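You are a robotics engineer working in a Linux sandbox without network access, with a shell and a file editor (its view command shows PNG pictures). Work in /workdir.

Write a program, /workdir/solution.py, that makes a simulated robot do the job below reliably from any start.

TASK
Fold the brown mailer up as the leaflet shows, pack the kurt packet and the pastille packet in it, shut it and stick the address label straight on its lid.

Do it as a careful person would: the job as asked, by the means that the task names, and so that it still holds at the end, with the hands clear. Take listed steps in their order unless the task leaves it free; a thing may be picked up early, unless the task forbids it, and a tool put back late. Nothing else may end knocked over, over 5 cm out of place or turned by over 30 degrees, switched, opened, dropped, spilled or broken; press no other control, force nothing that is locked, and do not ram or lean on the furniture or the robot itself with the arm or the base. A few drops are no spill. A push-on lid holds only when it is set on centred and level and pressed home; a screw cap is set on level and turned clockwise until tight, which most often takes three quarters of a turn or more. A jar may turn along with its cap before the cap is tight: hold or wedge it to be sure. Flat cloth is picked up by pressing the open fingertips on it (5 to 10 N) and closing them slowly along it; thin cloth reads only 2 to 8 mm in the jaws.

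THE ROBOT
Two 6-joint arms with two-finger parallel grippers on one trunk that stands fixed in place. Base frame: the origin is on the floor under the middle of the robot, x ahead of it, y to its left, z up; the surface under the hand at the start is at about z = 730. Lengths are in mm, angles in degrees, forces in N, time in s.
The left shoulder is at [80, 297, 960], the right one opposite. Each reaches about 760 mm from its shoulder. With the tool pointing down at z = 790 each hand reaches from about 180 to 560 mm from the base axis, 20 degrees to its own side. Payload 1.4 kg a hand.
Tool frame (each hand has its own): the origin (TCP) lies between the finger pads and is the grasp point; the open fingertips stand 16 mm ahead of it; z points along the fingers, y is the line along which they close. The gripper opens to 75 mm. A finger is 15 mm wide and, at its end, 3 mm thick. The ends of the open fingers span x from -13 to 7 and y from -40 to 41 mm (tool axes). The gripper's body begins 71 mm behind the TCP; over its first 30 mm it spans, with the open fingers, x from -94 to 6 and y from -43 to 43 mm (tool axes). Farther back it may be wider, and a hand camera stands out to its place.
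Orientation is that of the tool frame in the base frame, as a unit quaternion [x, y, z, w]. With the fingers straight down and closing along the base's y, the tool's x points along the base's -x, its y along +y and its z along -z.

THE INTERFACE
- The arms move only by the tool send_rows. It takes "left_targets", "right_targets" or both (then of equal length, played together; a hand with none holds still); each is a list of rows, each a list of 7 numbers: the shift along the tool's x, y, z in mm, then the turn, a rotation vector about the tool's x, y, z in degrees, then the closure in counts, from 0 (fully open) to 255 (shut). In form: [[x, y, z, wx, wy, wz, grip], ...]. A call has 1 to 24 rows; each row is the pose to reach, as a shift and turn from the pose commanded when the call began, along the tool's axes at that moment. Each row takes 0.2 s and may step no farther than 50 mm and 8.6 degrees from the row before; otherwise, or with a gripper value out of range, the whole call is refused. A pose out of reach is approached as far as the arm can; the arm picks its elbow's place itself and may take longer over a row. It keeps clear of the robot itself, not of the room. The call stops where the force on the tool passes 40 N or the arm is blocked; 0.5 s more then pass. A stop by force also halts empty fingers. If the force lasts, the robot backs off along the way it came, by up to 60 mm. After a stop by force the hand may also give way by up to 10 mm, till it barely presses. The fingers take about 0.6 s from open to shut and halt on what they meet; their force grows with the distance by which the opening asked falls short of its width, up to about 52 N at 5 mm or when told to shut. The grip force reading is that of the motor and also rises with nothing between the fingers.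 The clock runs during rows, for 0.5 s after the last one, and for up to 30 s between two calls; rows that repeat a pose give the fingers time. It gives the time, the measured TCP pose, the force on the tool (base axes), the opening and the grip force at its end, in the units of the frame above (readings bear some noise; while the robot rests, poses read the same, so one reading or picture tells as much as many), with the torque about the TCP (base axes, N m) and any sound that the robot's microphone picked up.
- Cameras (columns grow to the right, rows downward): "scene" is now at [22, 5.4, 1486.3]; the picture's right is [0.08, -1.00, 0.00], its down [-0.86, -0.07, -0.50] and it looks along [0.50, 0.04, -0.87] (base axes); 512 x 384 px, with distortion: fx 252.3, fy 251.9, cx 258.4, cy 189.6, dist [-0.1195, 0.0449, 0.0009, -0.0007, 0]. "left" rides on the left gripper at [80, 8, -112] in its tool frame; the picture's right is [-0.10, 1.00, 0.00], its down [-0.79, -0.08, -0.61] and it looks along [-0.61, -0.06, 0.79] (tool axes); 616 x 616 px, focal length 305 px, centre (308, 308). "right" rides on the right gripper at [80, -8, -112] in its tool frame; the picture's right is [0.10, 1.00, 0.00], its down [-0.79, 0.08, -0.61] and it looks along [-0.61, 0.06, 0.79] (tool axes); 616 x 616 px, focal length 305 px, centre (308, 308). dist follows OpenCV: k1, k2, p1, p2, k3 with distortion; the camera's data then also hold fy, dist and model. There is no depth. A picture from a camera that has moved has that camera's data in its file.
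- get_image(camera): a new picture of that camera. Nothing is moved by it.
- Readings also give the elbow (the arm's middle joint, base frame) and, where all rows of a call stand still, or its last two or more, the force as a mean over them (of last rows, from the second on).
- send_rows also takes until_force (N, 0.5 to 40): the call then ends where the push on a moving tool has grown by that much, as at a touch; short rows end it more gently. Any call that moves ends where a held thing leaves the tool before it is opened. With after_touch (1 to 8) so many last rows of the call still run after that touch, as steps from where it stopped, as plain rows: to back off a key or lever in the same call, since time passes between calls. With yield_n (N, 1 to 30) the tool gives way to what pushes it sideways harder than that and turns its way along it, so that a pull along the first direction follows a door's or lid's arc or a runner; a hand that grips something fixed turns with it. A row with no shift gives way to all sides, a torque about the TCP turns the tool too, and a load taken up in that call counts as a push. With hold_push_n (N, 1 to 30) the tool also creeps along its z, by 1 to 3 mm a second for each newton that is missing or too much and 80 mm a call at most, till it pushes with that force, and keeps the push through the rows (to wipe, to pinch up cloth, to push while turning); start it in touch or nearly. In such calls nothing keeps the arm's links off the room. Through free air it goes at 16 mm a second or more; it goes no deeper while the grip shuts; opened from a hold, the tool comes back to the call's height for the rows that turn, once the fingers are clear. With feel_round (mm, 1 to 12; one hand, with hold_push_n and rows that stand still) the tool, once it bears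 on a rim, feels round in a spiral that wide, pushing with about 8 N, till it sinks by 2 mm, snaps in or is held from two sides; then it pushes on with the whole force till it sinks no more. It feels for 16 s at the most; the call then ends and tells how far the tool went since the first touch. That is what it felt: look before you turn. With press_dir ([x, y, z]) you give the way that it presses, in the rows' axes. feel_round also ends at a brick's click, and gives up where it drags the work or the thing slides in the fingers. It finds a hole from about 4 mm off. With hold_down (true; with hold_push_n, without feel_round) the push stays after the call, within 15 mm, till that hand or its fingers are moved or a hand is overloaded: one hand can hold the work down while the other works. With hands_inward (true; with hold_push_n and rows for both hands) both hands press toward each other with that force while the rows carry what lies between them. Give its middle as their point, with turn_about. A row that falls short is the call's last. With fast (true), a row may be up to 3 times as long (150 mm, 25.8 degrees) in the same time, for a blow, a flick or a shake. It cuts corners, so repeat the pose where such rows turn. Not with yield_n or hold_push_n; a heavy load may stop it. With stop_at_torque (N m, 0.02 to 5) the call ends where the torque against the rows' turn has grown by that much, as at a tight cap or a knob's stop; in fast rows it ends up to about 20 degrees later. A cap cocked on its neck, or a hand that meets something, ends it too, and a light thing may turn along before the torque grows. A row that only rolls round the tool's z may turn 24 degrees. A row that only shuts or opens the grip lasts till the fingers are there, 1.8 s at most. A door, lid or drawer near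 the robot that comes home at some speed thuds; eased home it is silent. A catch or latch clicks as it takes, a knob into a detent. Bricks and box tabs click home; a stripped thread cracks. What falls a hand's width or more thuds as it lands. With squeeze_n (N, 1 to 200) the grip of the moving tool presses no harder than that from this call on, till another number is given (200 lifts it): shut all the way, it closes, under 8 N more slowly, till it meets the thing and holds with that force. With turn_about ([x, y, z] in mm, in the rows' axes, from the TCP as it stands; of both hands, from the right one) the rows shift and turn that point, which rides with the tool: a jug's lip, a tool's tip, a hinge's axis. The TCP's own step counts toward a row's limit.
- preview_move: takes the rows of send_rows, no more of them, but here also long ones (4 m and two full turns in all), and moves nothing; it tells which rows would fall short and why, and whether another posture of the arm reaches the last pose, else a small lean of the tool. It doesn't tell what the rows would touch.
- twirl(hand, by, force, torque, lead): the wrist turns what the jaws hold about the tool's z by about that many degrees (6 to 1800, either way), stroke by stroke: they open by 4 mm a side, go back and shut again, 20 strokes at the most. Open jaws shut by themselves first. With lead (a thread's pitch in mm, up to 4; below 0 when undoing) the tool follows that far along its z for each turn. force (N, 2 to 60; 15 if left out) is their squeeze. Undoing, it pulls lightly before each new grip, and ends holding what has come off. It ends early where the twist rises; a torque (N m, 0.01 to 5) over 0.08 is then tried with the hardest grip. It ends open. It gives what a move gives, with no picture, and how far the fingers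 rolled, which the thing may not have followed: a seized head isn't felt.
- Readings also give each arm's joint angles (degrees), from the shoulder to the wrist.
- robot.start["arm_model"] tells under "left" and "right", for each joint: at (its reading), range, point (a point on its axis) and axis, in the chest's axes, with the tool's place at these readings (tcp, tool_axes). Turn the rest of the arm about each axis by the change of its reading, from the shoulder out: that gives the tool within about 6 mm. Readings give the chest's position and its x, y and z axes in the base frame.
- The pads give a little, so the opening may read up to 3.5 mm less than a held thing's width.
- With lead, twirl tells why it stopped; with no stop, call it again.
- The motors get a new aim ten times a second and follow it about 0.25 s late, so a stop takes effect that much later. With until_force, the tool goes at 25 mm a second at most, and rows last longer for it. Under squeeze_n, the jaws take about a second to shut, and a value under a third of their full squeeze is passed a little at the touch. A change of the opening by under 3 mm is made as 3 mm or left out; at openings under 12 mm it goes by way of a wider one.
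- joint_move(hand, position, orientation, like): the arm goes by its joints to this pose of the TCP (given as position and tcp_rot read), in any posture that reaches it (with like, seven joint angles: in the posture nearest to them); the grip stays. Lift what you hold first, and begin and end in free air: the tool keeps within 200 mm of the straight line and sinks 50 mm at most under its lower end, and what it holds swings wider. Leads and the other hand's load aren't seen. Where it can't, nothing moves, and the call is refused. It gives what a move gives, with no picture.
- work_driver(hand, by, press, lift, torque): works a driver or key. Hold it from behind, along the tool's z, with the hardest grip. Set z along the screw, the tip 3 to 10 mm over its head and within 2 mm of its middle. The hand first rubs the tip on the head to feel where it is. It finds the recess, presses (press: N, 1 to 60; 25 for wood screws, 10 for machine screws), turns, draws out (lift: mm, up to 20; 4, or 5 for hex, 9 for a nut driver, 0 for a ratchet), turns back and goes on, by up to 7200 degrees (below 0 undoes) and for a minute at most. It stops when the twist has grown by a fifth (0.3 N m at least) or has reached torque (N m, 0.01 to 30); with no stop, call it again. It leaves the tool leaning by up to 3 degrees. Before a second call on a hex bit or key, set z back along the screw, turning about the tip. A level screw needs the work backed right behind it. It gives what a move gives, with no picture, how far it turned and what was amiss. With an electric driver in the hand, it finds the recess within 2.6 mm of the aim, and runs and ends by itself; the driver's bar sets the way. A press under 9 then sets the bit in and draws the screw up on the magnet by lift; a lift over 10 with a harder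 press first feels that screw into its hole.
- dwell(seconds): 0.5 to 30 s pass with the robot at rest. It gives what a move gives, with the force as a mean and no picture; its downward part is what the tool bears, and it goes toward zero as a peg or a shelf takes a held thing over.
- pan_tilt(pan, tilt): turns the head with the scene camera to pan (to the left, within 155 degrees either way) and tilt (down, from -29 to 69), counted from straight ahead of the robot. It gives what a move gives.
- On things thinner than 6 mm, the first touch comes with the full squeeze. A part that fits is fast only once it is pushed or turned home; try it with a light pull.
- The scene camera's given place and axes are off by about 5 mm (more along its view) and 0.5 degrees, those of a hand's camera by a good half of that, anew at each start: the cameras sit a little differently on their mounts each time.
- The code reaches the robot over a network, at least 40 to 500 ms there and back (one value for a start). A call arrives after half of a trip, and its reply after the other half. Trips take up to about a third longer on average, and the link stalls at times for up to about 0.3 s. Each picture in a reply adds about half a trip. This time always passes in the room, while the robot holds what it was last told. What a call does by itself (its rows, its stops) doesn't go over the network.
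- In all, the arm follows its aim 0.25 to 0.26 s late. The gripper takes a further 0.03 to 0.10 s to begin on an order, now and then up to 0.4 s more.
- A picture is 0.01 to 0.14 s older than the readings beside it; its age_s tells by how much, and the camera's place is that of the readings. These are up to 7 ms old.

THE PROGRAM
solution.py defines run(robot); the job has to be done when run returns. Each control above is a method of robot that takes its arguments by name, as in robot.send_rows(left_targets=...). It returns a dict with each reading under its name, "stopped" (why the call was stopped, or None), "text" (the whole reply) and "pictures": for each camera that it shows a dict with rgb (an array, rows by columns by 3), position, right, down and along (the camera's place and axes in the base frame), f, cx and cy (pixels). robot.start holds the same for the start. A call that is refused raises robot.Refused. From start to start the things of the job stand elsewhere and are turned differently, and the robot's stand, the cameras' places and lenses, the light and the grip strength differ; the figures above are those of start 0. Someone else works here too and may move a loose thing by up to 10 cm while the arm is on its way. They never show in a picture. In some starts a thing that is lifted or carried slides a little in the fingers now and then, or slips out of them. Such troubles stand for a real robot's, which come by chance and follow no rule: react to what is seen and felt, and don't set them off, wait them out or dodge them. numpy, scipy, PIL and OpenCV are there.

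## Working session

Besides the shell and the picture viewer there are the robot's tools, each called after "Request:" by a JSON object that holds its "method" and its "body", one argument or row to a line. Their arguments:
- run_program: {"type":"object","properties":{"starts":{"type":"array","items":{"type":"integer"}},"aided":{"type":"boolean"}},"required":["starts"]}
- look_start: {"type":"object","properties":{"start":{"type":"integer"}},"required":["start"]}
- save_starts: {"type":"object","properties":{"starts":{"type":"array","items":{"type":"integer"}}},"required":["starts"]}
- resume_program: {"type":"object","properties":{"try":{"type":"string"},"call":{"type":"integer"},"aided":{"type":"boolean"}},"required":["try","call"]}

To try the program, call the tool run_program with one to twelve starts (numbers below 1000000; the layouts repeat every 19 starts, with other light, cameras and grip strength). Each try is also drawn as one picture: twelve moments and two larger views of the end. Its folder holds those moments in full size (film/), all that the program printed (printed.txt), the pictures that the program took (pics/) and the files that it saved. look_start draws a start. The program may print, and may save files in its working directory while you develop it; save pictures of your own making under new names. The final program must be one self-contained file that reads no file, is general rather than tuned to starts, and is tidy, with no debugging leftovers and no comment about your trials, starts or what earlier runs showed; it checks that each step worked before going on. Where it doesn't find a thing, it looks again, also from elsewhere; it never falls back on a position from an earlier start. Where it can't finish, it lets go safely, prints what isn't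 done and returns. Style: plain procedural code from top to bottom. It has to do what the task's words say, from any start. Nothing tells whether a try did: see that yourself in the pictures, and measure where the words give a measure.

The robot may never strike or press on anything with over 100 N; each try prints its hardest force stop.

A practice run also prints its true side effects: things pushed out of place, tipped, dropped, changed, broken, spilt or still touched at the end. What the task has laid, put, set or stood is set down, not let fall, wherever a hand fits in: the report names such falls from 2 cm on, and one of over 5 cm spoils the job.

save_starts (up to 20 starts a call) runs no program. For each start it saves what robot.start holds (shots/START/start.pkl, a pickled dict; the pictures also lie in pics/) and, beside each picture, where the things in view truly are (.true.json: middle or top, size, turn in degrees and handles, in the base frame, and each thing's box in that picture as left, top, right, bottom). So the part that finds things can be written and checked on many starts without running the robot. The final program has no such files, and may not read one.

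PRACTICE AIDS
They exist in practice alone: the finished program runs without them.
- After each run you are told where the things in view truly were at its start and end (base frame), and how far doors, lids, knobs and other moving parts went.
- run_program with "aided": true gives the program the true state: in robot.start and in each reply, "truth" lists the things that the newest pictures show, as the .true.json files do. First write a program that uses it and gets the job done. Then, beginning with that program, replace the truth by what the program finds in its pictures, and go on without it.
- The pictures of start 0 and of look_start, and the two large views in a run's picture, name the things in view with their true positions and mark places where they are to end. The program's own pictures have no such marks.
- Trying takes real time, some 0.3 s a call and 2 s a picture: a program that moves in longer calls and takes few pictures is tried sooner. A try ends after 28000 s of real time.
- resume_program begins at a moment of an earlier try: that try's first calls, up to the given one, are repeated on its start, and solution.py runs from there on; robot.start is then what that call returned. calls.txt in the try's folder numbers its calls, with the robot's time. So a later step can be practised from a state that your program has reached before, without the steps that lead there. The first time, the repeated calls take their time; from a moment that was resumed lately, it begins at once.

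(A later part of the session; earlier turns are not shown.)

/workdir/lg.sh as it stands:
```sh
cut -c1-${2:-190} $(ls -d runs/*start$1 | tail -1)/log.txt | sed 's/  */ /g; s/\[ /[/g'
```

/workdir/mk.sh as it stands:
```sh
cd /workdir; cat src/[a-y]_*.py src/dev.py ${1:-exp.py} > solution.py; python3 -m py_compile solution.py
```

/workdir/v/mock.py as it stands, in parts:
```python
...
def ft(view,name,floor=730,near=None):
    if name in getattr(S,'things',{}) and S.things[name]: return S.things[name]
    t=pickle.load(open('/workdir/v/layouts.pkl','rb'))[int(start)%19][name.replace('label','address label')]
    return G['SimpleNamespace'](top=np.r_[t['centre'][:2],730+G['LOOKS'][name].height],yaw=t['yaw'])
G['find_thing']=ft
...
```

```bash
cd /workdir; cat src/g_fold.py
```

```text
# ---------------------------------------------------------------- creasing

def pin(p, R, load=10):
    """Holds the mailer down with shut fingertips."""
    p = touching(p, R)
    return [way(p + z * UP, R) for z in (10, 4, 0)] + [way(p, R, -press * UP) for press in (2, (2 * load + 6) / 5, (4 * load + 2) / 5, load, load)]


def unpin(h, rise=15):
    at_rest = stay(h, force=(0, 0, 0))
    return [stay(h, force=S.arm[h].force / 2), at_rest, way(at_rest.p + 12 * UP, at_rest.R), way(at_rest.p + rise * UP, at_rest.R, step=45)]


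def outward(name):
    return along(*PANELS[name].out)


def finger(R, out, opening):
    """The inner corner of the end of the finger on that side."""
    return vec(4.5, np.sign(R[:, 1] @ out) * opening / 2, 16)


def swung(name, edge, angle, reach=1.0, under=0.0):
    """A point of a panel, a share of the way from its crease to the given edge, with the panel at this angle."""
    panel, edge = PANELS[name], vec(*edge, CARD / 2)
    p = edge - panel.out * ((edge - panel.crease) @ panel.out) * (1 - reach) - under * UP
    return on_panel(name, p, **{name: angle})


def pry_tuck(x, press):
    """Raises the tuck's edge by friction, far enough for it to stay off the table; False if the finger lost the edge."""
    out, held, holding = outward('tuck'), at(0, 20, CARD), slanted(outward('front'), 35, 12)
    R, start = slanted(out, 12), at(x, 308, 0.5)
    fly({'left': route('left', start + 7 * out + 22 * UP, R, opening=45, point=finger(R, out, 45), over=TABLE + 100),
         'right': route('right', held + 24 * UP, holding, opening=0, over=TABLE + 100)})
    against = pin(held, holding, 12)
    move({'left': [way(start + 7 * out + z * UP, R) for z in (10, 4, 0)] + [way(start + 7 * out, R, -3 * UP, hold=2)], 'right': against})
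    floor = np.clip(where('left')[2] - start[2], -5, 5) * UP
    acting = [way(start + floor + gap * out, R, -press * UP - push * out)
              for gap, push in ((4, 2), (2, 3.5), (0, 4.5), (0, 5.5), (0, 6.3), (0, 7), (0, 7.5), (0, 8), (0, 8), (0, 8))]

    def edge(lid):
        return on_panel('tuck', (x, 308, 1), back=min(lid, 9), lid=lid, tuck=min(lid / 4, 4)) + floor

    for a in (0, 0, 0.15, 0.3, 0.6, 1, 1.4, 2, 2.7, 3.5, 4.5, 5.5, 6.5, 7.7, 9, 11, 13, 15, 17, 19, 21, 23, 24, 24):
        radial = unit(edge(a) - on_panel('lid', (x, 127, 1), back=min(a, 9)))
        acting.append(way(edge(a), R, -8 * radial + min(1.3, a / 6) * np.cross(along(1, 0, 0), radial)))
    move({'left': acting, 'right': [way(against[-1].p, holding, -12 * UP + max(0, -w.force @ out - 2.5) * out) for w in acting]})
    overrun = (edge(24) - where('left')) @ radial;say('  overrun',overrun.round())
    move({'left': [way(edge(18), R, -4 * radial), way(edge(12), R, -1 * radial), way(edge(7) + 8 * out, R), way(edge(6) + 30 * out, R)],
          'right': [way(against[-1].p, holding, -12 * UP + push * out) for push in (1, 0)]})
    return overrun < 20


def break_back():
    """Gets a finger under the raised tuck and lifts it till the back wall's crease gives."""
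    out = outward('tuck')
    R = slanted(out, 45, 10)
    edge = on_panel('tuck', (0, 308, 0), back=1, lid=6, tuck=1) if S.box['lid'] < 3 else on_panel('tuck', (0, 308, 0))
    below = edge - min(20, 0.5 * (edge[2] - TABLE)) * UP
    ways = [way(below + 27 * out + 28 * UP, R, opening=75, point=finger(R, out, 75), swing=8), way(below + 17 * out + 7 * UP, R),
            way(below + 10 * out, R, hold=1), way(below - 5 * out, R, step=8), way(below - 25 * out + 8 * UP, R, 0.5 * UP, step=10)]
    for a in (9, 14, 20, 27, 34, 41, 48, 48, 48, 36, 24, 14):
        ways.append(way(on_panel('tuck', (0, 280, 0), back=max(a, S.box['back']), lid=8, tuck=0), R, 1.2 * UP))
    move({'left': ways + [way(ways[-1].p + 50 * out, R), way(ways[-1].p + 50 * out + 30 * UP, R, opening=0, point=TIP)]})


def tuck_height():
    return on_panel('tuck', (0, 308, 0))[2] - TABLE


def lift_lid_end(least):
    """Creases the blank's back so far that the tuck stands this high off the table."""
    out = outward('tuck')
    for x, press in ((0, 1.8), (-25, 2.6), (25, 1.3), (0, 2.2), (-25, 3.2), (25, 1.8), (0, 2.6), (0, 1.5)):
        try:
            if tuck_height() > 13:
                R, held, holding = slanted(out, 45, 10), at(0, 20, CARD), slanted(-out, 35, 12)
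                fly({'left': route('left', at(0, 365, 90), R, opening=75, over=TABLE + 130),
                     'right': route('right', held + 24 * UP, holding, opening=0, over=TABLE + 100)})
                move({'right': pin(held, holding, 12)})
                break_back()
            elif pry_tuck(x, press):
                break_back()
            move({'right': unpin('right', 60)})
        except Stopped:
            recover()
        look({'back': 12, 'lid': 6}, {'back': 1, 'lid': 3}, x=10, y=10)
        if tuck_height() > least:
            return
        if not is_at(S.first_place, 2) and tuck_height() < 35:
            drag_blank(S.first_place)
    raise GiveUp('the lid could not be lifted off the table')


def beside(h, name, edge, backward):
    """The route that lays an open finger next to a flat panel's edge."""
    out = outward(name)
    R, p = slanted(out, 45, backward), swung(name, edge, 0) + 14 * out + (5.5 + backward / 6) * UP
    return route(h, p + 20 * UP, R, opening=75, point=finger(R, out, 75), over=TABLE + 100) + [way(p + 6 * UP, R), way(p, R)]


def slip_under(h, name, far=34):
    now, out = stay(h), outward(name)
    move({h: [way(now.p - 18 * out + UP, now.R, step=9), way(now.p - far * out + 5 * UP, now.R, step=9, hold=1)]})


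def felt_angle(h, name):
    """The angle round a panel's crease at which the fingertip stands."""
    panel = PANELS[name]
    p = apply(inverse(frames(S.box)[panel.parent]), where(h)) - panel.crease
    return np.degrees(np.arctan2(p[2], p @ panel.out))


def raise_front():
    """Tips the blank by pressing its lid down, gets a finger under the front wall and bends it over."""
    out, edge, holding = outward('front'), (30, -126.3), slanted(outward('back'), 35, 12)
    fly({'left': route('left', on_panel('lid', (0, 215, 30)), holding, opening=0, over=TABLE + 130), 'right': beside('right', 'front', edge, 10)})
    move({'left': [way(at(0, 215, 25), holding, step=15)] + pin(at(0, 215, CARD), holding, 4)})
    slip_under('right', 'front')
    move({'left': unpin('left', 25) + [way(at(0, 205, 90), holding, step=20), way(at(30, 8, 60), holding, step=45), way(at(30, 8, 25), holding)]
          + pin(at(30, 8, CARD), holding, 14)})
    R = stay('right').R

    def at_angle(a, push):
        return way(swung('front', edge, a, 0.82, 1.5), R, frames({**S.box, 'front': a})['front'][:3, 2] * push)

    ways = [way(stay('right').p, R, 1.75 * (UP - out), opening=w, point=finger(R, out, w)) for w in (59, 42, 26)]
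    ways += [at_angle(a, push) for a, push in ((22, 4.2), (30, 5.6), (40, 7), (50, 7))]
    for push in (7, 9, 11):
        move({'right': ways + [at_angle(55, push)] * 2})
        ways = [];say('  felt',felt_angle('right', 'front').round())
        if felt_angle('right', 'front') > 58:
            break
    ways = [at_angle(a, np.interp(a, (90, 135), (4.5, 7))) for a in (70, 81, 92, 103, 114, 125, 136, 136, 136)]
    ways += [at_angle(a, push) for a, push in ((120, 2.8), (104, 0.7), (88, 0), (72, 0), (58, 0))]
    move({'right': ways + [way(ways[-1].p + 30 * (out + UP), R), way(ways[-1].p + 30 * out + 70 * UP, R)]})
    move({'left': unpin('left', 90)})


def stand_lid_up():
    """Pinches the tuck and swings lid and back wall up together, keeping them taut."""
    out, start = outward('back'), dict(S.box)
    held, holding = at(0, 10, CARD), slanted(-out, 22, 12)

    def on_tuck(back, y=274.0, push=0.0, pull=0.0, **more):
        left = np.interp(back, (start['back'], 60), (1, 0))
        bends = {'back': back, 'lid': start['lid'] * left - 4 * (1 - left), 'tuck': start['tuck'] * left}
        T = frames({**S.box, **bends})['tuck']
        R = slanted(out, min(66, 90 - sum(bends.values())), np.interp(S.box['y'], (-10, 90), (20, 42)))
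        return way(apply(T, (-5, y, CARD / 2)), R, push * T[:3, 2] + pull * T[:3, 1], swing=8.3, step=45, **more)

    first = on_tuck(start['back'], 335)
    fly({'left': route('left', first.p, first.R, opening=60, over=TABLE + 150),
         'right': route('right', held + 24 * UP, holding, opening=0, over=TABLE + 100)})
    ways = [on_tuck(start['back'], 305), on_tuck(start['back'], hold=1), on_tuck(start['back'], opening=0, hold=3)]
    move({'left': ways, 'right': pin(held, holding, 14)})
    ways = [on_tuck(a, push=1.8, pull=np.interp(a, (45, 70), (3.5, 0))) for a in np.r_[start['back'] + 2, np.arange(start['back'] + 6, 98, 7), 98]]
    ways += [on_tuck(a) for a in (90, 78, 66, 56)]
    move({'left': ways + [on_tuck(52, opening=60, hold=2), on_tuck(52, 310), on_tuck(52, 345)]})
    move({'right': unpin('right', 60)})


def raise_back():
    """Bends the back wall far over with shut fingertips, so that it stays well up."""
    out, start = outward('back'), S.box['back']
    backward = np.interp(S.box['y'], (-10, 90), (20, 36))
    R, held, holding = slanted(out, 63, backward), at(0, -18, CARD), slanted(-out, 18, 12)

    def behind(back, push=0.0):
        T = frames({**S.box, 'back': back})['back']
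        return way(apply(T, (0, 114, -4)), slanted(out, np.interp(back, (55, 90), (63, 52)), backward), push * T[:3, 2], step=45)

    fly({'left': [way(at(0, 320, 170), stay('left').R, opening=0, step=45), way(at(0, 300, 70), R, step=45, swing=14), way(at(0, 220, 30), R, step=45)],
         'right': route('right', held + 24 * UP, holding, opening=0)})
    ways = [way(at(0, y, z), R) for y, z in ((200, 24), (180, 20), (165, 18), (150, 16), (140, 16), (130, 16), (121, 17), (113, 18))]
    ways += [behind(a, np.interp(a, (start, 110, 126), (1, 4.2, 7.5))) for a in np.r_[np.linspace(start + 4, 126, 9), 126, 126]]
    ways += [behind(a, push) for a, push in ((112, 3), (95, 1), (75, 0), (55, 0))]
    against = pin(held, holding, 14)
    against += [way(against[-1].p, holding, against[-1].force + max(0, -w.force @ out - 3) * out) for w in ways[8:]]
    move({'left': ways + [way(at(0, 170, 60), R), way(at(0, 290, 150), R, step=45)], 'right': against})
    move({'right': unpin('right', 90)})


def ready(h):
    """The route to a place beside the mailer from which the hand's camera sees it."""
    return route(h, at(200 * ACROSS[h], -30, 150), slanted(outward(h + ' outer'), 20, 5), over=TABLE + 130)


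def front_grip(h, place=None, angle=85, x=35):
    """Where a hand pinches the upright front wall with the mailer at this place."""
    box = {**S.box, **dict(zip(PLACE, place_of(S.box) if place is None else place)), 'front': angle}
    return apply(frames(box)['front'], (x * ACROSS[h], -104, CARD / 2)), rz(box['yaw']) @ rx(85 - angle) @ rz(90 - 90 * SIDE[h]) @ ry(-23) @ DOWN


def take_front(h, others, **grip):
    p, R = front_grip(h, **grip)
    start = p + 10 * outward('front')
    fly({h: route(h, start + 45 * UP, R, opening=60, over=TABLE + 135), **others})
    move({h: [way(start + 15 * UP, R), way(start, R, hold=1), way(p, R, opening=0, hold=3)]})


def leave_front(h, p, spring=6):
    R, aside = stay(h).R, p + spring * outward('front')
    return [way(p, R), way(aside, R, opening=50, hold=2), way(aside - 60 * R[:, 2], R)]


def slide_to(h, goal):
    """Takes the mailer by its front wall and slides it to another place."""
    take_front(h, {OTHER[h]: ready(OTHER[h])} if abs(wrap(goal[2] - S.box['yaw'])) < 30 else {})
    path = best_path(outline(S.box), place_of(S.box), goal)
    length = max(abs(path[-1, 2] - path[0, 2]) / 6, np.linalg.norm(path[-1, :2] - path[0, :2]) / 20)
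    places = [[np.interp(t, np.linspace(0, 1, len(path)), c) for c in path.T] for t in eased(length, 1)]
    move({h: [way(*front_grip(h, place), step=45, swing=8.3) for place in places + places[-1:]]})
    S.box.update(zip(PLACE, goal))
    move({h: leave_front(h, front_grip(h)[0])})
    fly({h: ready(h) for h in SIDE})


def bring_to(h, goal):
    """Slides the mailer to this place till a look shows it there."""
    for _ in range(4):
        before = dict(zip(PLACE, place_of(S.box)))
        try:
            slide_to(h, goal)
        except Stopped:
            recover()
        look({**dict(zip(PLACE, goal)), 'front': 69}, before, x=12, y=12, yaw=6)
        if is_at(goal, 1.3):
            return
    raise GiveUp('the mailer would not slide into place')


def carry_round():
    """Turns the mailer so that its sides point to the two arms."""
    R = front_grip('left')[1]
    fly({'right': rest('right'), 'left': [way(at(0, 290, 150), stay('left').R), way(at(-20, 280, 255), R, step=45, swing=14),
                                          way(at(-35, 170, 255), R, step=60), way(at(-35, -40, 130), R, step=70)]})
    bring_to('left', S.place_for['right'])


def pushing(p, R, way_on):
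    """Where the shut fingertips are when their end touches p on its way in this direction."""
    return p + 5.5 * R[:, 0] - way_on * (abs(way_on @ R) @ (8, 3, 0))


def ear_ways(h, wall):
    """Ways for shut fingertips that get behind an ear and bend it far in; its wall gives as it is pushed."""
    name, out, back = '%s %s ear' % (h, wall), outward(h + ' outer'), wall == 'back'
    ways = []
    for a, push in ((-40, 0), (-24, 0), (-8, 0.3), (8, 1.2), *((a, 2.1) for a in range(22, 62, 13)), *((a, 1.7) for a in range(75, 168, 14)),
                    (168, 2.5), (168, 2.5), (146, 0.5), (121, 0), (96, 0), (71, 0)):
        R = slanted(out, np.interp(a, (20, 90), (45, 30)), np.interp(a, (20, 110), (5, 15) if back else (14, 8)))
        T = frames({**S.box, name: a, wall: S.box[wall] + 8 * push * cos(a)})[name]
        p = apply(T, (ACROSS[h] * np.interp(a, (40, 100), (133, 140)), 93 if back else -93, 0))
        ways.append(way(np.maximum(pushing(p, R, T[:3, 2]), touching(vec(p[0], p[1], TABLE + 7), R) * UP - (999, 999, 0)), R, push * T[:3, 2]))
    return ways


def across(h, x, z, y=-10):
    """A point so far out toward this hand's side, and so high."""
    return at(ACROSS[h] * x, y, z)


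def fold_ears(h):
    """Bends in those ears of a side that still stand out while the other hand holds the base down."""
    other, out = OTHER[h], outward(h + ' outer')
    held, holding = across(h, 15, CARD), slanted(-out, 25, 12)
    for k, wall in enumerate(wall for wall in ('front', 'back') if S.box['%s %s ear' % (h, wall)] < 60):
        ways = ear_ways(h, wall)
        routes = {h: route(h, ways[0].p + 45 * out + 25 * UP, ways[0].R, opening=0, over=TABLE + 120)}
        fly(routes if k else {**routes, other: route(other, held + 24 * UP, holding, opening=0, over=TABLE + 120)})
        ways = [way(ways[0].p + 20 * out + 5 * UP, ways[0].R, hold=0 if k else 2)] + ways + [way(ways[-1].p + 60 * UP + 15 * out, ways[-1].R)]
        move({h: ways} if k else {h: ways, other: pin(held, holding, 14)})
    move({other: unpin(other, 100)})


def raise_side(h):
    """Lifts the mailer by its front wall to get a finger under a side flap, sets it down and bends the flap upright."""
    other, outer, edge, out = OTHER[h], h + ' outer', (ACROSS[h] * 229.3, -10), outward(h + ' outer')
    take_front(other, {h: beside(h, outer, edge, 28)})
    p, R = front_grip(other)
    move({other: way(p + 42 * UP + 8 * outward('back'), R, step=15)})
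    slip_under(h, outer, 28)
    under = stay(h)
    ways = [way(under.p, under.R, opening=w, point=finger(under.R, out, w)) for w in (68, 61, 54, 47, 40, 40, 40, 40)]
    for a, push in ((14, 1), (22, 1.7), *((a, 2) for a in range(32, 93, 10)), (98, 2), (98, 2), (85, 1), (70, 0.3), (55, 0), (40, 0), (28, 0)):
        ways.append(way(swung(outer, edge, a, 0.83, 1.5), under.R, push * (cos(a) * UP - sin(a) * out)))
    move({h: ways + [way(ways[-1].p + 50 * out + 15 * UP, under.R), way(ways[-1].p + 60 * out + 80 * UP, under.R)],
          other: [way(p + z * UP, R) for z in (24, 12, 6, 3, 0)] + [way(p, R, -press * UP) for press in (2, 5, 8)]})
    move({other: [way(p, R, -3 * UP)] + leave_front(other, p)})


def hold_ends(h):
    """Pinches a back ear and bears down on it till the back wall is upright; the fingers then lie on the front ear and keep that wall up too."""
    other, name, start, out = OTHER[h], h + ' back ear', S.box['back'], outward(h + ' outer')
    backward = np.interp(np.linalg.norm((across(h, 95, 0, 60) - shoulder(h))[:2]), (455, 505), (6, 22))

    def on_ear(back, press=0.0, above=0.0, **more):
        share = np.interp(back, (start, 90), (0, 1))
        p = on_panel(name, (ACROSS[h] * 146, 97, CARD / 2), **{'back': back, name: 88})
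        to_crease = unit(np.cross(out, np.cross(at(0, 64, 0) - p, out)))
        return way(p + above * UP, slanted(out, -2, backward + (58 - backward) * share), press * (0.8 * (1 - share) * (to_crease + UP) - UP), **more)

    first = on_ear(start, above=50)
    take_front(other, {h: route(h, first.p, first.R, opening=36, over=TABLE + 120)}, angle=90, x=50)
    move({h: [on_ear(start, above=15), on_ear(start, hold=1), on_ear(start, opening=0, hold=4)], other: stay(other, force=-3 * UP)}, squeeze_n=10)
    move({h: [on_ear(start, 4)] + [on_ear(a, 8) for a in np.linspace(start, 92, 8)] + [on_ear(92, 10, hold=2)]})
    move({h: stay(h, hold=1), other: stay(other)}, squeeze_n=200)
    move({other: leave_front(other, stay(other).p, 0)})
    S.box.update({'front': 88, 'back': 88, name: 90})


def roll_over(h, ease):
    """Pushes a side flap upright and over the ears with one finger, backs its wall with the other and pinches it shut."""
    other, outer, top, inner, out = OTHER[h], h + ' outer', h + ' top', h + ' inner', outward(h + ' outer')

    def straddle(wall, bend, inward, down, clear=0.0):
        first = min(0.75 * bend, 90)
        T = frames({**S.box, outer: wall, top: first, inner: bend - first})
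        outside = apply(T[outer], (ACROSS[h] * 147, -10, -np.interp(bend, (60, 105), (9, 0))))
        inside = apply(T[inner], (ACROSS[h] * np.interp(bend, (50, 110), (203, 210)), -10, -clear))
        span = inside - outside
        R = slanted(out, np.clip(np.degrees(np.arctan2(span[2], -span @ out)), 0, 56) if wall > 80 else 56, 22)
        closing = R[:, 1] * np.sign(-R[:, 1] @ out)
        opening = span @ closing if bend > 40 else np.interp(wall, (50, 88), (30, 62))
        return way(inside - closing * opening / 2, R, -inward * out - down * UP, opening=opening, point=TIP, swing=8.3)

    ways = [straddle(*k) for k in ((30, 0, 0, 0, 8), (44, 0, 0.1, -0.1), (58, 0, 0.6, -0.4), (72, 2, 1.1, -0.4), (84, 4, 1.6, -0.2), (91, 8, 2.6, 0.3),
                                   (92, 20, 3.8, 1.4), (92, 32, 4.3, 2.6), (92, 44, 4, 3.6), (92, 56, 3.3, 4.1), (92, 68, 2.6, 4.1), *[(91, 80, 2, 4)] * 4,
                                   (91, 92, 1.7, 4), (90, 104, 1.4, 4.5), (90, 116, 1.2, 5.8), (90, 126, 1, 7), (90, 134, 1, 7.5),
                                   (90, 142, 1, 7.5), (90, 150, 1, 7), (90, 162, 1.2, 5), (90, 174, 1.5, 3))]
    fly({h: route(h, ways[0].p + 45 * out + 10 * UP, ways[0].R, opening=30, over=TABLE + 150)})
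    ways += [way(ways[-1].p, ways[-1].R, -3 * UP, opening=0, hold=2)]
    held = stay(other)
    easing = np.interp(np.arange(len(ways)), (10, 13), (0, 1)) * ease
    before = S.clicks
    move({h: ways, other: [way(held.p + 6 * e * UP, held.R, held.force * (1 - e) - 0.8 * (w.force @ out) * out) for e, w in zip(easing, ways)]})
    fine(h,'pinched')
    clicked = drop_tabs(h, before)
    S.box.update({outer: 90, top: 90, inner: 90})
    return clicked


def drop_tabs(h, before):
    """Cocks the pinch, so that the inner fingertip pushes the wall's foot out, and strokes it down; True if the tabs click."""
    out = outward(h + ' outer')

    def cocked(angle, opening, z, press):
        return way(across(h, 90 + opening / 2, z), slanted(out, -angle, 22), -press * UP, opening=opening)

    for angle in (13, 18, 23):
        move({h: [cocked(angle / 2, 13, 25, 3)] * 2 + [cocked(angle, 17, 25, 3)] * 3
              + [cocked(angle, 17, z, press) for z, press in ((23, 7), (20, 9), (18, 10), (16, 11), (14, 11), (14, 11), (14, 11))]});fine(h,'cocked')
        if S.clicks >= before + 2:
            break
    last = cocked(6, 28, 22, 0)
    move({h: [cocked(10, 17, 18, 4), cocked(6, 28, 22, 1), last, way(last.p - 80 * last.R[:, 2], last.R)]});fine(h,'let go')
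    return S.clicks >= before + 2


def seat_tabs(h):
    """Presses on the ridge of a rolled side, so that its tabs go home."""
    R, ridge = lean(S.box['yaw'] + 90 + 90 * SIDE[h], 0), across(h, 97, 67)
    fly({h: route(h, ridge + 25 * UP, R, opening=40)})
    move({h: pin(ridge, R, 13) + unpin(h, 30)})


def take_side(h):
    """Pinches a rolled side wall."""
    R, p = slanted(outward(h + ' outer'), 0, 22), across(h, 95, 40)
    fly({h: route(h, p - 65 * R[:, 2], R, opening=40)})
    move({h: [way(p, R, step=20, hold=1), way(p, R, opening=0, hold=3)]})


def slide_by_side(goal, press):
    """Slides the mailer, pinched by its left wall, to this place and bears down on it there."""
    start, R, ways = place_of(S.box), stay('left').R, []
    for t in eased(max(np.linalg.norm((goal - start)[:2]) / 20, abs(goal[2] - start[2]) / 5), 1):
        S.box.update(zip(PLACE, start + t * (goal - start)))
        ways.append(way(across('left', 95, 40), rz(t * (goal[2] - start[2])) @ R))
    move({'left': ways + [way(ways[-1].p, ways[-1].R, -share * press * UP) for share in (0, 0.4, 1)]})


def lock_side(h):
    """Rolls a side flap over till its tabs click, then presses them home."""
    if any(roll_over(h, h == 'left') for _ in range(2)):
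        seat_tabs(h);fine(h,'seated')
        S.locked.add(h)


def lock_left_side():
    hold_ends('right');S.only='^[FB]|^[oit]L';brief('held')
    lock_side('left')
    held = stay('right')
    move({'right': [way(held.p, held.R, opening=30, hold=2)] + [way(held.p - 50 * held.R[:, 2] + z * UP, held.R) for z in (25, 90)]})
    fly({h: ready(h) for h in SIDE})
    S.box.update(front=87, back=89)


def lock_right_side():
    """Takes the mailer by its rolled side to where the other side has room, and from there to its place for packing."""
    take_side('left')
    slide_by_side(S.place_for['right'], 10)
    look(x=8, y=8, yaw=4)
    lock_side('right')
    fly({'right': ready('right')})
    slide_by_side(vec(463, 40, -90), 0)
    held = stay('left')
    move({'left': [way(held.p, held.R, opening=36, hold=2), way(held.p - 75 * held.R[:, 2], held.R)]})
    fly({'left': ready('left')})
```

```bash
cd /workdir; cat src/h_pack.py src/i_label.py
```

```text
# ---------------------------------------------------------------- packing and shutting

def packet_grip(name):
    """The better of the two grips across a packet's width, a little short of its middle, and the room that it has."""
    packet, other = S.things[name], S.things[PACKETS[1 - PACKETS.index(name)]]
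    near = np.vstack([laid(outline(S.box), place_of(S.box)), laid(np.mgrid[-25:26:25, -50:51:20].reshape(2, -1).T, np.r_[other.top[:2], other.yaw])])
    fingers = laid(np.mgrid[-45:46:90, -30:31:15].reshape(2, -1).T, np.r_[packet.top[:2], packet.yaw])
    grips = []
    for heading in packet.yaw + vec(90, -90):
        R = lean(heading, 25)
        p = touching(np.r_[packet.top[:2] + 10 * vec(cos(heading), sin(heading)), TABLE + 3], R)
        grips.append((p, R, min(cKDTree(near).query(fingers)[0].min() - 20, *(room('left', p + z * UP, R, 75) for z in (10, 90)))))
    return max(grips, key=lambda grip: grip[2])


def take_packet(name):
    """Grips a packet and lifts it, first sliding it to where there is room for that; False if it isn't held then."""
    size = LOOKS[name].width
    seek(name, 'left')
    for _ in range(3):
        p, R, spare = packet_grip(name)
        if spare > 0:
            break
        shove(name, parking_spot(name, laid(outline(S.box, [(x, y) for x in (-150, -200) for y in (-60, 0, 60)]), place_of(S.box)), 375)[0])
    fly({'left': route('left', p + 40 * UP, R, opening=75, over=TABLE + 100)})
    move({'left': [way(p + 15 * UP, R), way(p, R, step=8, hold=1), way(p, R, opening=0, hold=5)]}, squeeze_n=25)
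    say('  grip', width('left'), p, S.last['left_gripper_force'])
    move({'left': [way(p + 10 * UP, R), way(p + 95 * UP, R, hold=1)]})
    return abs(width('left') - size) < 7


def put_packet(name, x):
    R, size = lean(S.box['yaw'] - 90, 25), LOOKS[name].width
    p = touching(at(x, -4, CARD + 3), R)
    move({'left': route('left', at(-210, -35, 100), R)[:-1] + [way(at(x, -20, 100), R, step=40), way(at(x, -9, 85), R, hold=1)]})
    move({'left': [way(at(x, -4, 60), R, step=15), way(p + 8 * UP, R, step=15), way(p, R, step=4), way(p, R, -3 * UP, hold=1)]})
    say('  at release', width('left'))
    move({'left': [way(p, R, opening=size + 8, hold=2), way(p + 30 * UP, R, step=15), way(at(x, -20, 115), R, hold=1)]}, squeeze_n=200)


def redness_inside():
    """The redness over the mailer's floor, beyond that of the table, in squares of 4 mm."""
    view, spots = take_view('scene'), np.insert(np.mgrid[-80:81:4, -35:56:4].reshape(2, -1).T, 2, 23, axis=1)
    return sample(view.red, pixels(view, camera_pose(view), on_panel('base', spots))) - table_colour(view)[0]


def pack_both():
    """Lays the packets side by side in the mailer; the pale one and the red one must then show on its brown floor."""
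    floor = np.median(redness_inside())
    for name, x, change in zip(PACKETS, (-29, 33), (-0.33, 0.45)):
        for _ in range(4):
            try:
                if take_packet(name):
                    put_packet(name, x)
                else:
                    move({'left': stay('left', opening=75, hold=2)}, squeeze_n=200)
            except Stopped:
                recover()
            fly({'left': [way(at(-200, -40, 130), stay('left').R, step=60)]})
            look()
            area = 16 * ((redness_inside() - floor) / change > 1).sum();say('  area', name, area, truth().get(name))
            if area > 2200:
                S.things[name] = SimpleNamespace(top=at(x, 6, CARD + LOOKS[name].height), yaw=S.box['yaw'])
                break
        else:
            raise GiveUp('the %s is not in the mailer' % name)


def on_flap(name, p, toward, camera, **angles):
    """A pinch at this point of a panel, with the fingers along one way in the panel and the camera to another."""
    T = frames({**S.box, **angles})[name]
    return apply(T, (*p, CARD / 2)), T[:3, :3] @ tool(toward, np.cross(toward, camera))


def on_wing(h, wing, lid, clear=0.0, down=0.0, **more):
    s = ACROSS[h]
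    p, R = on_flap(h + ' wing', (s * 127, 208), vec(-s * sin(37), -cos(37), 0), vec(s, 0, 0), lid=lid, **{h + ' wing': wing})
    return way(p - clear * R[:, 2], R, -down * UP, swing=8.3, **more)


def leave_wing(h, lid):
    last = on_wing(h, 84, lid - 8, 50)
    return [on_wing(h, 84, lid, down=2), on_wing(h, 84, lid, opening=24, hold=2), on_wing(h, 86, lid - 3, 28), last,
            way(last.p + along(60 * ACROSS[h], 0, 20), last.R)]


def fold_wings():
    """Pinches both wings of the lid, turns them in and lowers the lid till they are between the side walls."""
    start = S.box['lid']
    fly({h: route(h, on_wing(h, 0, start).p + along(55 * ACROSS[h], 0, 10), on_wing(h, 0, start).R, opening=50) for h in SIDE})
    move({h: [on_wing(h, 0, start, hold=1), on_wing(h, 0, start, opening=0, hold=3)] for h in SIDE})
    move({h: [on_wing(h, a, 0, down=1.5) for a in np.linspace(4, 98, 14)] + [on_wing(h, 98, 0, down=2, hold=1)] for h in SIDE})
    move({h: [on_wing(h, 98, a, down=np.interp(a, (0, 25), (2, 4))) for a in (4, 9, 14, 19, 24, 29, 34, 38, 42, 42)] for h in SIDE})
    S.box.update({'lid': 42, 'left wing': 88, 'right wing': 88})


def bend_tuck():
    """The right hand goes over from its wing to the tuck, bends it as far as the wrist goes and draws the lid down by it."""
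    def pinch(skew, tuck, lid=42, clear=0.0, force=(0, 0, 0), **more):
        p, R = on_flap('tuck', (62, 284), vec(-sin(skew), -cos(skew), 0), vec(-1, 0, 0), lid=lid, tuck=tuck)
        return way(p - clear * R[:, 2], R, along(*force), swing=8.3, **more)

    def farthest(skew):
        return next(a for a in range(0, 71, 2) if a == 70 or margin_of('right', pinch(skew, a, 38)) < 2)

    skew = max(range(56, 79, 2), key=farthest)
    most, first = farthest(skew), pinch(skew, 0, clear=70);say('  most',most,skew)
    move({'right': leave_wing('right', 42), 'left': [on_wing('left', 90, 42, down=4), on_wing('left', 87, 42, down=6)]})
    fly({'right': route('right', first.p, first.R, opening=70)})
    move({'right': [pinch(skew, 0, clear=30), pinch(skew, 0, hold=1), pinch(skew, 0, opening=0, hold=3)]})
    move({'left': leave_wing('left', 42), 'right': [pinch(skew, 0, force=(0, 0, -1.5))]})
    ways = [pinch(skew, a, np.interp(a, (0, 30), (42, 38)), force=(0, min(a / 30, 0.7), -0.7)) for a in np.r_[np.linspace(4, most, 9), most, most]]
    ways += [pinch(skew, tuck, lid, force=(0, 0, -down))
             for tuck, lid, down in ((most - 10, 40, 1), (36, 45, 2), (29, 51, 2.5), (22, 57, 3), (17, 61, 3), (17, 61, 3), (21, 55, 1), (23, 47, 0))]
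    move({'right': ways + [pinch(skew, 22, 43), pinch(skew, 22, 43, opening=45, hold=2), pinch(skew, 22, 43, 70)]})


def upright(h, forward, aside):
    """A tool that closes from the mailer's front to its back; its top leans to the front and to its own side."""
    return turn(along(forward, 0, 0)) @ lean(S.box['yaw'] + 90 + 90 * SIDE[h], aside)


def curl_tuck():
    """The sloping back of one hand's fingers bends the tuck far under; the other hand's fingers back the lid's hinge."""
    start, backing = S.box['tuck'], upright('left', 0, 38)

    def on_edge(tuck, push=0.0, clear=0.0):
        slope = np.interp(S.box['lid'] + tuck, (105, 130, 165), (42, 35, 10))
        R, normal = turn(along(42 - slope, 0, 0)) @ turn(along(0, 12, 0)) @ rz(S.box['yaw'] + 90) @ DOWN, along(0, cos(slope), -sin(slope))
        back = np.interp(tuck, (20, 50, 124), (20, 25, 19))
        return way(on_panel('tuck', (3, 308, 0), tuck=tuck) - clear * normal, R, push * normal, point=(-9 - 0.81 * back, 0, 16 - back))

    def behind(push=0.0, clear=0.0):
        return way(at(-2 * clear, 80 + clear, 48 + clear), backing, push * along(0, -1, -0.6))

    first = on_edge(start, clear=30)
    fly({'right': route('right', first.p, first.R, opening=0, point=first.point, over=TABLE + 225),
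         'left': route('left', at(-130, 100, 90), backing, opening=0)})
    move({'left': [behind(clear=clear) for clear in (20, 10, 4, 0)], 'right': [on_edge(start, clear=clear) for clear in (30, 30, 18, 9, 3, 0)]})
    steps = [(25, 1), (32, 3.5), (40, 5.2), (48, 6.5), (56, 6.8), (65, 5.8), (75, 4.8), (85, 4.2), (95, 3.9), (105, 3.8), (115, 3.9), (124, 4),
             (124, 4), (124, 4), (110, 2.3), (92, 1), (74, 0), (60, 0)]
    move({'right': [on_edge(*step) for step in steps], 'left': [behind(0.45 * push) for _, push in steps]})
    move({'right': [on_edge(55, clear=12), on_edge(45, clear=35)], 'left': [behind(clear=8), way(at(-40, 82, 100), backing)]})


def tuck_in():
    """One hand keeps the tuck bent under while the other lowers the lid and presses it home."""
    start, bearing = S.box['lid'], upright('left', 0, 38)

    def on_tuck(lid, tuck, push=0.0, draw=0.0, clear=0.0):
        T, R = frames({**S.box, 'lid': lid, 'tuck': tuck})['tuck'], upright('right', np.clip(lid + tuck - 100, 18, 48), 18)
        return way(pushing(apply(T, (5, 290, -clear)), R, T[:3, 2]), R, push * T[:3, 2] + draw * T[:3, 1], swing=8.3)

    def on_lid(lid, down=0.0, forward=0.0, clear=0.0):
        T = frames({**S.box, 'lid': lid})['lid']
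        return way(pushing(apply(T, (-8, 189, -clear)), bearing, T[:3, 2]), bearing, along(0, -forward, -down))

    first = on_tuck(start, 58, clear=30)
    fly({'right': route('right', first.p, first.R, over=first.p[2])})
    move({'left': [on_lid(start, clear=clear) for clear in (25, 10, 3)], 'right': [on_tuck(start, 58, clear=clear) for clear in (20, 10, 3)]})
    steps = [(44, 62, 0, 0, 1.5, 0.5), (44, 72, 1.2, 0, 2.5, 1), (45, 84, 2.3, 0, 3.5, 1.6), (46, 96, 3.3, 0, 4.2, 2.2), (47, 107, 4.2, 0, 4.6, 2.6),
             (49, 116, 4.8, 0.3, 5.2, 3), (52, 119, 5, 1, 5.5, 3), (56, 119, 5, 1.2, 5.5, 2.8), (61, 118, 5, 1.2, 5.5, 2.6), (66, 117, 4.8, 1.2, 5.4, 2.4),
             (70, 115, 4.6, 1.2, 5.2, 2.2), (70, 115, 4.6, 1.2, 5.2, 2.2), (71, 114, 4.6, 1, 5.5, 2.2), (71, 114, 4.6, 1, 5.5, 2.2)]
    move({'right': [on_tuck(*step[:4]) for step in steps], 'left': [on_lid(step[0], *step[4:]) for step in steps]})
    last = on_tuck(69, 98)
    move({'right': [on_tuck(70, 105, 2), last, way(last.p + along(0, -15, 6), last.R), way(last.p + along(30, -50, 50), last.R)],
          'left': [on_lid(72, 5.5, 1.2), on_lid(73, 5.5, 0.5), on_lid(74, 6), on_lid(75, 7)]})
    move({'left': [on_lid(a, down) for a, down in ((78, 8), (82, 9), (86, 10), (90, 11), (90, 13), (90, 13), (90, 13), (90, 13))]})
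    move({'left': unpin('left', 70)})
    fly({h: ready(h) for h in SIDE})


# ---------------------------------------------------------------- the label

FREE = 79  # so much of the label's length stands out of the pinch


def on_label(T, grip, y, z, slope, opening=0.0, pull=0.0, **more):
    """A pinch for the near end of a label that lies at T; its lower fingertip is at (y, z), and the fingers slope so."""
    M = T[:3, :3] @ rx(-slope)
    R = tool(M @ vec(-sin(grip.skew), cos(grip.skew), 0), grip.camera * M[:, 2])
    return way(apply(T, (0, y, z)), R, -pull * T[:3, 1], opening=opening, point=(-1, -grip.camera * opening / 2, 16), swing=8.3, **more)


def scoop(T, grip):
    """Ways that bring the lower finger up under the label's overhang and shut the other on it."""
    y, z, a = -50 + 14 * cos(grip.slope), -14 * sin(grip.slope), grip.slope
    ways = [on_label(T, grip, y - gap * sin(a) - back, z - gap * cos(a), a, 66) for gap, back in ((16, 18), (16, 0), (8, 0), (0, 0))]
    ways += [on_label(T, grip, y + 6 * sin(a), z + 6 * cos(a), a, 56)]
    return ways + [on_label(T, grip, -35, 3, a, opening) for opening in (44, 32, 20, 10, 0, 0, 0)]


def spare_for(w):
    q = joints_for('right', w.p, w.R, w.point)
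    return min(4 * (joint_margin(q) - 3), gap_to_stand('right', balls('right', q, w.opening)) - 8)


def label_grip(T, lid):
    """The flattest and straightest pinch that the right hand can make both at the feeder and on the lid."""
    def cost(grip):
        spare = min(map(spare_for, scoop(T, grip)[::3] + [on_label(lid, grip, -36, 4, 32, 10), on_label(lid, grip, -5, 70, 50)]))
        return grip.slope + 0.3 * abs(grip.skew) + 4 * max(0, 5 - spare)

    return min((SimpleNamespace(camera=camera, skew=skew, slope=slope)
                for camera in (1, -1) for skew in range(-20, 46, 5) for slope in range(30, 76, 5)), key=cost)


def take_label(lid):
    """Pinches the label's overhang and peels it off the feeder."""
    label = seek('label', 'right')
    T = pose(label.top, rz(label.yaw))
    grip = label_grip(T, lid);say('  label', label.top, label.yaw, grip, truth().get('address label'))
    ways = scoop(T, grip)
    fly({'right': route('right', ways[0].p + 60 * UP, ways[0].R, opening=66, point=ways[0].point, over=TABLE + 150)})
    move({'right': [way(ways[0].p + 20 * UP, ways[0].R)] + ways[:1] * 2});lab('before')
    move({'right': ways[1:5]+ways[4:5]});lab('scooped')
    move({'right': ways[5:]});lab('pinched')
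    move({'right': [on_label(T, grip, -35 + 0.5 * s, 3 + 0.87 * s, np.interp(s, (0, 40), (grip.slope, 60))) for s in range(6, 50, 10)]});lab('peeling')
    move({'right': [on_label(T, grip, -35 + 0.5 * s, 3 + 0.87 * s, 60) for s in (58, 70, 82, 96, 112, 130, 130)]});lab('peeled')
    return grip


def lay_label(lid, grip):
    """Sets the label's far end on the lid and lays it down; the left hand holds it there while the pinch lets go."""
    def swung_down(angle, above=0.0, **more):
        return on_label(lid, grip, 50 - FREE * cos(angle), FREE * sin(angle) + above, 32, **more)

    def dab(y, press=6):
        return pin(apply(lid, (0, y, 0)), pressing, press)

    pressing, first, near = upright('left', 0, 30), swung_down(37, 35), 50 - FREE
    fly({'right': route('right', first.p, first.R, point=first.point, over=lid[2, 3] + 125) + [way(first.p, first.R, hold=2)],
         'left': route('left', apply(lid, (-75, 30, 75)), upright('left', 8, 12), opening=0)});lab('over')
    move({'right': [swung_down(37, above) for above in (20, 10, 5, 2, 2)], 'left': [way(apply(lid, (-60, 40, 60)), pressing)]})
    move({'right': [swung_down(a, 3) for a in (31, 24, 17, 10, 4)] + [swung_down(0, 4, pull=0.5, hold=1)]});lab('laid')
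    move({'left': [way(apply(lid, (-10, 38, 30)), pressing)] + dab(38) + [way(apply(lid, (0, 38, 12)), pressing)] + dab(16)
          + [way(apply(lid, (0, 16, 12)), pressing)] + dab(-6, 8)})
    move({'right': [on_label(lid, grip, near, 4, 32, opening) for opening in (8, 14, 14)]
          + [on_label(lid, grip, near - y, 4, 32, 14) for y in (7, 15, 25, 40)] + [on_label(lid, grip, near - 75, 40, 32, 14)]});lab('left go')
    move({'left': unpin('left', 15) + dab(-35) + unpin_from(dab(-35)[-1])})


def press_label():
    """Dabs the label down along both of its sides."""
    R, lid = lean(S.box['yaw'] - 90, 15), lid_top()
    fly({'left': route('left', apply(lid, (0, 40, 30)), R, opening=52, over=TABLE + 120)})
    ways = []
    for y in (40, 20, 0, -20, -40):
        down = pin(apply(lid, (0, y - 6, 0)), R, 10)
        ways += down + unpin_from(down[-1], 14)
    move({'left': ways + [way(ways[-1].p + 50 * UP, R)]})


def unpin_from(pressed, rise=60):
    return [way(pressed.p, pressed.R, pressed.force / 3), way(pressed.p + 10 * UP, pressed.R), way(pressed.p + rise * UP, pressed.R)]


def lid_top():
    return pose(at(0, 1.7, 66), rz(S.box['yaw']))
```

```bash
cd /workdir; sed -i "s/yaw=t\['yaw'\])$/yaw=t['yaw'],score=1)/" v/mock.py; grep -n "score=1" v/mock.py; sh mk.sh; time (N=300 python3 v/mock.py 6 2>&1| awk '/beyond|GAVE|mock|arms|stand$|Error|File|friction|done/' | head -70)
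```

```text
50:    return G['SimpleNamespace'](top=np.r_[t['centre'][:2],730+G['LOOKS'][name].height],yaw=t['yaw'],score=1)
  GRAZE friction t2 fly left 24 [31. 42. 59. 73. 92. 21.]
  GRAZE friction t10 fly left 35 [ 35.  56.  45.  71.  80. -54.]
  GRAZE friction t13 fly left 29 [ 32.  52.  52.  67.  76. -58.]
  GRAZE friction t34 fly left 50 [13. 62. 35. 77. 90. -0.]
  GRAZE friction t36 fly left 50 [14. 62. 35. 77. 90. -5.]
  GRAZE friction t43 fly left 26 [ -1.  51.  56.  64.  90. -16.]
GRAZE ---- done ready 115.5
GRAZE ---- done front 156.7
GRAZE ---- done back 184.9
  GRAZE friction t189 fly left 26 [ 57.  48.  57.  60. 108.  51.]
  GRAZE move t193 left -32 row 4 stand
GRAZE ---- done carry 202.7
GRAZE ---- done sideR 243.4
GRAZE ---- done shift 257.3
  GRAZE friction t267 fly left 25 [ 4. 56. 58. 54. 46. 11.]
GRAZE ---- done sideL 297.9
  GRAZE friction t298 fly right 25 [21. 49. 58. 65. 95. 21.]
GRAZE ---- done lockL 342.6
GRAZE ---- done lockR 382.7
  GRAZE friction t402 fly left 25 [-4. 50. 58. 62. 90.  0.]
GRAZE ---- done pack 423.9
  GRAZE friction t424 fly left 24 [  1.  45.  60.  72.  53. -89.]
  GRAZE friction t427 move right 25 [ 17.  47.  59.  59.  55. -69.]
  GRAZE friction t429 move right 25 [ 17.  47.  59.  59.  55. -64.]
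beyond reach right [388.6 -22.  864.1] [ 15.3  51.3 133.6 -89.1  31.1  96.8]
beyond reach right [388.6 -22.  864.1] [ 15.3  51.3 133.6 -89.1  31.1  96.8]
beyond reach right [388.6 -22.  864.1] [ 15.3  51.3 133.6 -89.1  31.1  96.8]
beyond reach right [388.6 -22.  864.1] [ 15.3  51.3 133.6 -89.1  31.1  96.8]
beyond reach right [388.6 -22.  864.1] [ 15.3  51.3 133.6 -89.1  31.1  96.8]
beyond reach right [388.6 -22.  864.1] [ 15.3  51.3 133.6 -89.1  31.1  96.8]
GRAZE ---- done wings 454.2
  GRAZE friction t454 fly right 25 [42. 40. 57. 74. 81. 43.]
  GRAZE friction t454 fly left 31 [  6.  59.  49.  66.  52. -82.]
  GRAZE friction t458 move left 33 [ 16.  63.  46.  57.  54. -70.]
  GRAZE friction t458 move right 25 [40. 44. 57. 69. 81. 41.]
  GRAZE friction t460 move right 24 [40. 44. 59. 68. 81. 41.]
  GRAZE friction t460 move left 26 [ 21.  61.  56.  46.  55. -64.]
  GRAZE friction t467 move left 28 [ 19.  62.  53.  50.  54. -66.]
  GRAZE friction t468 move left 27 [ 17.  56.  54.  56.  54. -69.]
GRAZE ---- done curl 469.1
  GRAZE friction t472 move left 25 [ 19.  52.  58.  55.  54. -67.]
GRAZE ---- done shut 487.5
  GRAZE friction t528 fly left 40 [30. 58. 41. 67. 97. 29.]
  GRAZE friction t531 move left 28 [31. 57. 53. 57. 98. 30.]
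GRAZE ---- done label 548.3
mock ok: 548 s, 209 calls, 80 pictures
real	0m16.689s
user	0m16.817s
sys	0m0.148s
```

```bash
cd /workdir; for s in 0 1 2 3 4 5 7 8 9 10 11 12 13 14 15 16 17 18; do echo $s; done | xargs -P2 -I{} sh -c 'N=400 python3 v/mock.py {} > /tmp/mock_{}.txt 2>&1'; for s in 0 1 2 3 4 5 7 8 9 10 11 12 13 14 15 16 17 18; do echo "== $s $(grep -a places /tmp/mock_start$s/log.txt | sed 's/array//g')"; awk '/GAVE|mock|arms|stand$|Error|File/ || (/friction/ && $6>36 && $4=="move")' /tmp/mock_$s.txt | head -12; done
```

```text
== 0 places [410. -15.  -4.] {'right': ([430.,  50., -90.]), 'left': ([430., -35., -90.])}
  GRAZE friction t26 move left 58 [-25.  69.  32.  63.  90.  11.]
  GRAZE fly t32 right -3 row 3 stand
mock ok: 515 s, 198 calls, 72 pictures
== 1 places [410. -15.  -4.] {'right': ([430.,  80., -90.]), 'left': ([430. , -22.5, -90. ])}
  GRAZE fly t44 right -11 row 3 stand
mock ok: 534 s, 205 calls, 75 pictures
== 2 places [410.  -27.5  -4. ] {'right': ([430.,  50., -90.]), 'left': ([430., -35., -90.])}
  GRAZE move t185 left -31 row 7 stand
mock ok: 551 s, 209 calls, 78 pictures
== 3 places [410. -15.  -4.] {'right': ([430.,  50., -90.]), 'left': ([430., -35., -90.])}
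mock ok: 506 s, 194 calls, 69 pictures
== 4 places [400.   85.    3.5] {'right': ([430.,  50., -90.]), 'left': ([430., -35., -90.])}
  GRAZE friction t40 move left 41 [ -1.  70.  40.  49.  91. -20.]
  GRAZE fly t49 right -18 row 3 stand
  GRAZE move t166 left -32 row 5 stand
mock ok: 532 s, 202 calls, 72 pictures
== 5 places [410.  35.  -4.] {'right': ([426., 110., -90.]), 'left': ([430. ,   2.5, -90. ])}
  GRAZE friction t342 move right 59 [ 45.  63.  32.  84.  90. -45.]
mock ok: 523 s, 199 calls, 71 pictures
== 7 places [410. -15.  -4.] {'right': ([430.,  80., -90.]), 'left': ([430. , -22.5, -90. ])}
mock ok: 517 s, 199 calls, 72 pictures
== 8 places [410. -15.  -4.] {'right': ([430.,  50., -90.]), 'left': ([430., -35., -90.])}
  GRAZE move t370 left -16 row 1 stand
mock ok: 538 s, 205 calls, 75 pictures
== 9 places [410. -15.  -4.] {'right': ([430.,  50., -90.]), 'left': ([430., -35., -90.])}
  GRAZE friction t39 move left 52 [ 14.  78.  34.  21.  93. -43.]
  GRAZE friction t484 move right 3824 [-30.  80.  13.  96.  53.  20.]
  GRAZE friction t486 move right 3892 [-26.  73.  13. 100.  52.  24.]
mock ok: 535 s, 203 calls, 74 pictures
== 10 places [410.  85.  -4.] {'right': ([430., 170., -90.]), 'left': ([430. ,  52.5, -90. ])}
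  GRAZE fly t48 right -1 row 3 stand
  GRAZE friction t335 move right 60 [ 51.  75.  31.  68. 115.  47.]
  GRAZE friction t343 move right 3708 [ 50.  74.  13.  92.  90. -40.]
  GRAZE arms t392 -9 [38. -2. 83.] [ 68. -62. 159.]
  GRAZE arms t394 -19 [ 22. -19. -16.] [ 68. -62. 159.]
  GRAZE arms t397 -30 [ 37. -16. 133.] [ 68. -62. 159.]
mock ok: 523 s, 198 calls, 71 pictures
== 11 places [410. -15.  -4.] {'right': ([430.,  50., -90.]), 'left': ([430., -35., -90.])}
mock ok: 518 s, 198 calls, 71 pictures
== 12 places [410.  10.  -4.] {'right': ([430., 110., -90.]), 'left': ([430., -10., -90.])}
  GRAZE fly t33 right -1 row 3 stand
  GRAZE friction t337 move right 76 [ 45.  65.  28.  86.  90. -45.]
mock ok: 523 s, 201 calls, 73 pictures
== 13 places [400. -90.  -4.] {'right': ([430.,  50., -90.]), 'left': ([430., -35., -90.])}
  File "/workdir/v/mock.py", line 54, in <module>
    r=R();G['run'](r);print('mock ok: %.0f s, %d calls, %d pictures'%(r.t-t0,r.n,r.pics));os.system('grep -aE "beyond|GAVE|GRAZE" log.txt | head -%s'%os.environ.get('N',8))
  File "solution.py", line 2156, in run
  File "solution.py", line 2152, in work
  File "solution.py", line 1702, in pack_both
  File "solution.py", line 1673, in take_packet
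  File "solution.py", line 1211, in shove
  File "solution.py", line 1018, in eased
ValueError: cannot convert float NaN to integer
== 14 places [ 360.  -115.     3.5] {'right': ([430.,  50., -90.]), 'left': ([ 426., -135.,  -90.])}
  GRAZE fly t103 left 2 row 3 stand
  GRAZE friction t156 move left 42 [ 54.  48.  40.  84. 109.  55.]
  GRAZE fly t182 left 1 row 5 stand
  GRAZE move t184 left 0 row 0 stand
  GRAZE friction t184 move left 3476 [ 64.  78.  13.  78. 111.  65.]
  GRAZE move t186 left -32 row 3 stand
  GRAZE friction t186 move left 90 [ 64.  75.  26.  68. 111.  65.]
  GRAZE friction t327 move left 3721 [ 47.  73.  13.  93.  90. -43.]
mock ok: 545 s, 207 calls, 77 pictures
== 15 places [410. -15.  -4.] {'right': ([430.,  50., -90.]), 'left': ([430., -35., -90.])}
  GRAZE move t354 left -8 row 2 stand
mock ok: 522 s, 201 calls, 73 pictures
== 16 places [410. -15.  -4.] {'right': ([430.,  50., -90.]), 'left': ([430., -35., -90.])}
mock ok: 527 s, 202 calls, 74 pictures
== 17 places [410.  -27.5  -4. ] {'right': ([430.,  50., -90.]), 'left': ([430., -35., -90.])}
  GRAZE fly t35 right -2 row 3 stand
mock ok: 516 s, 197 calls, 72 pictures
== 18 places [410. -15.  -4.] {'right': ([430.,  50., -90.]), 'left': ([430., -35., -90.])}
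mock ok: 525 s, 201 calls, 73 pictures
```

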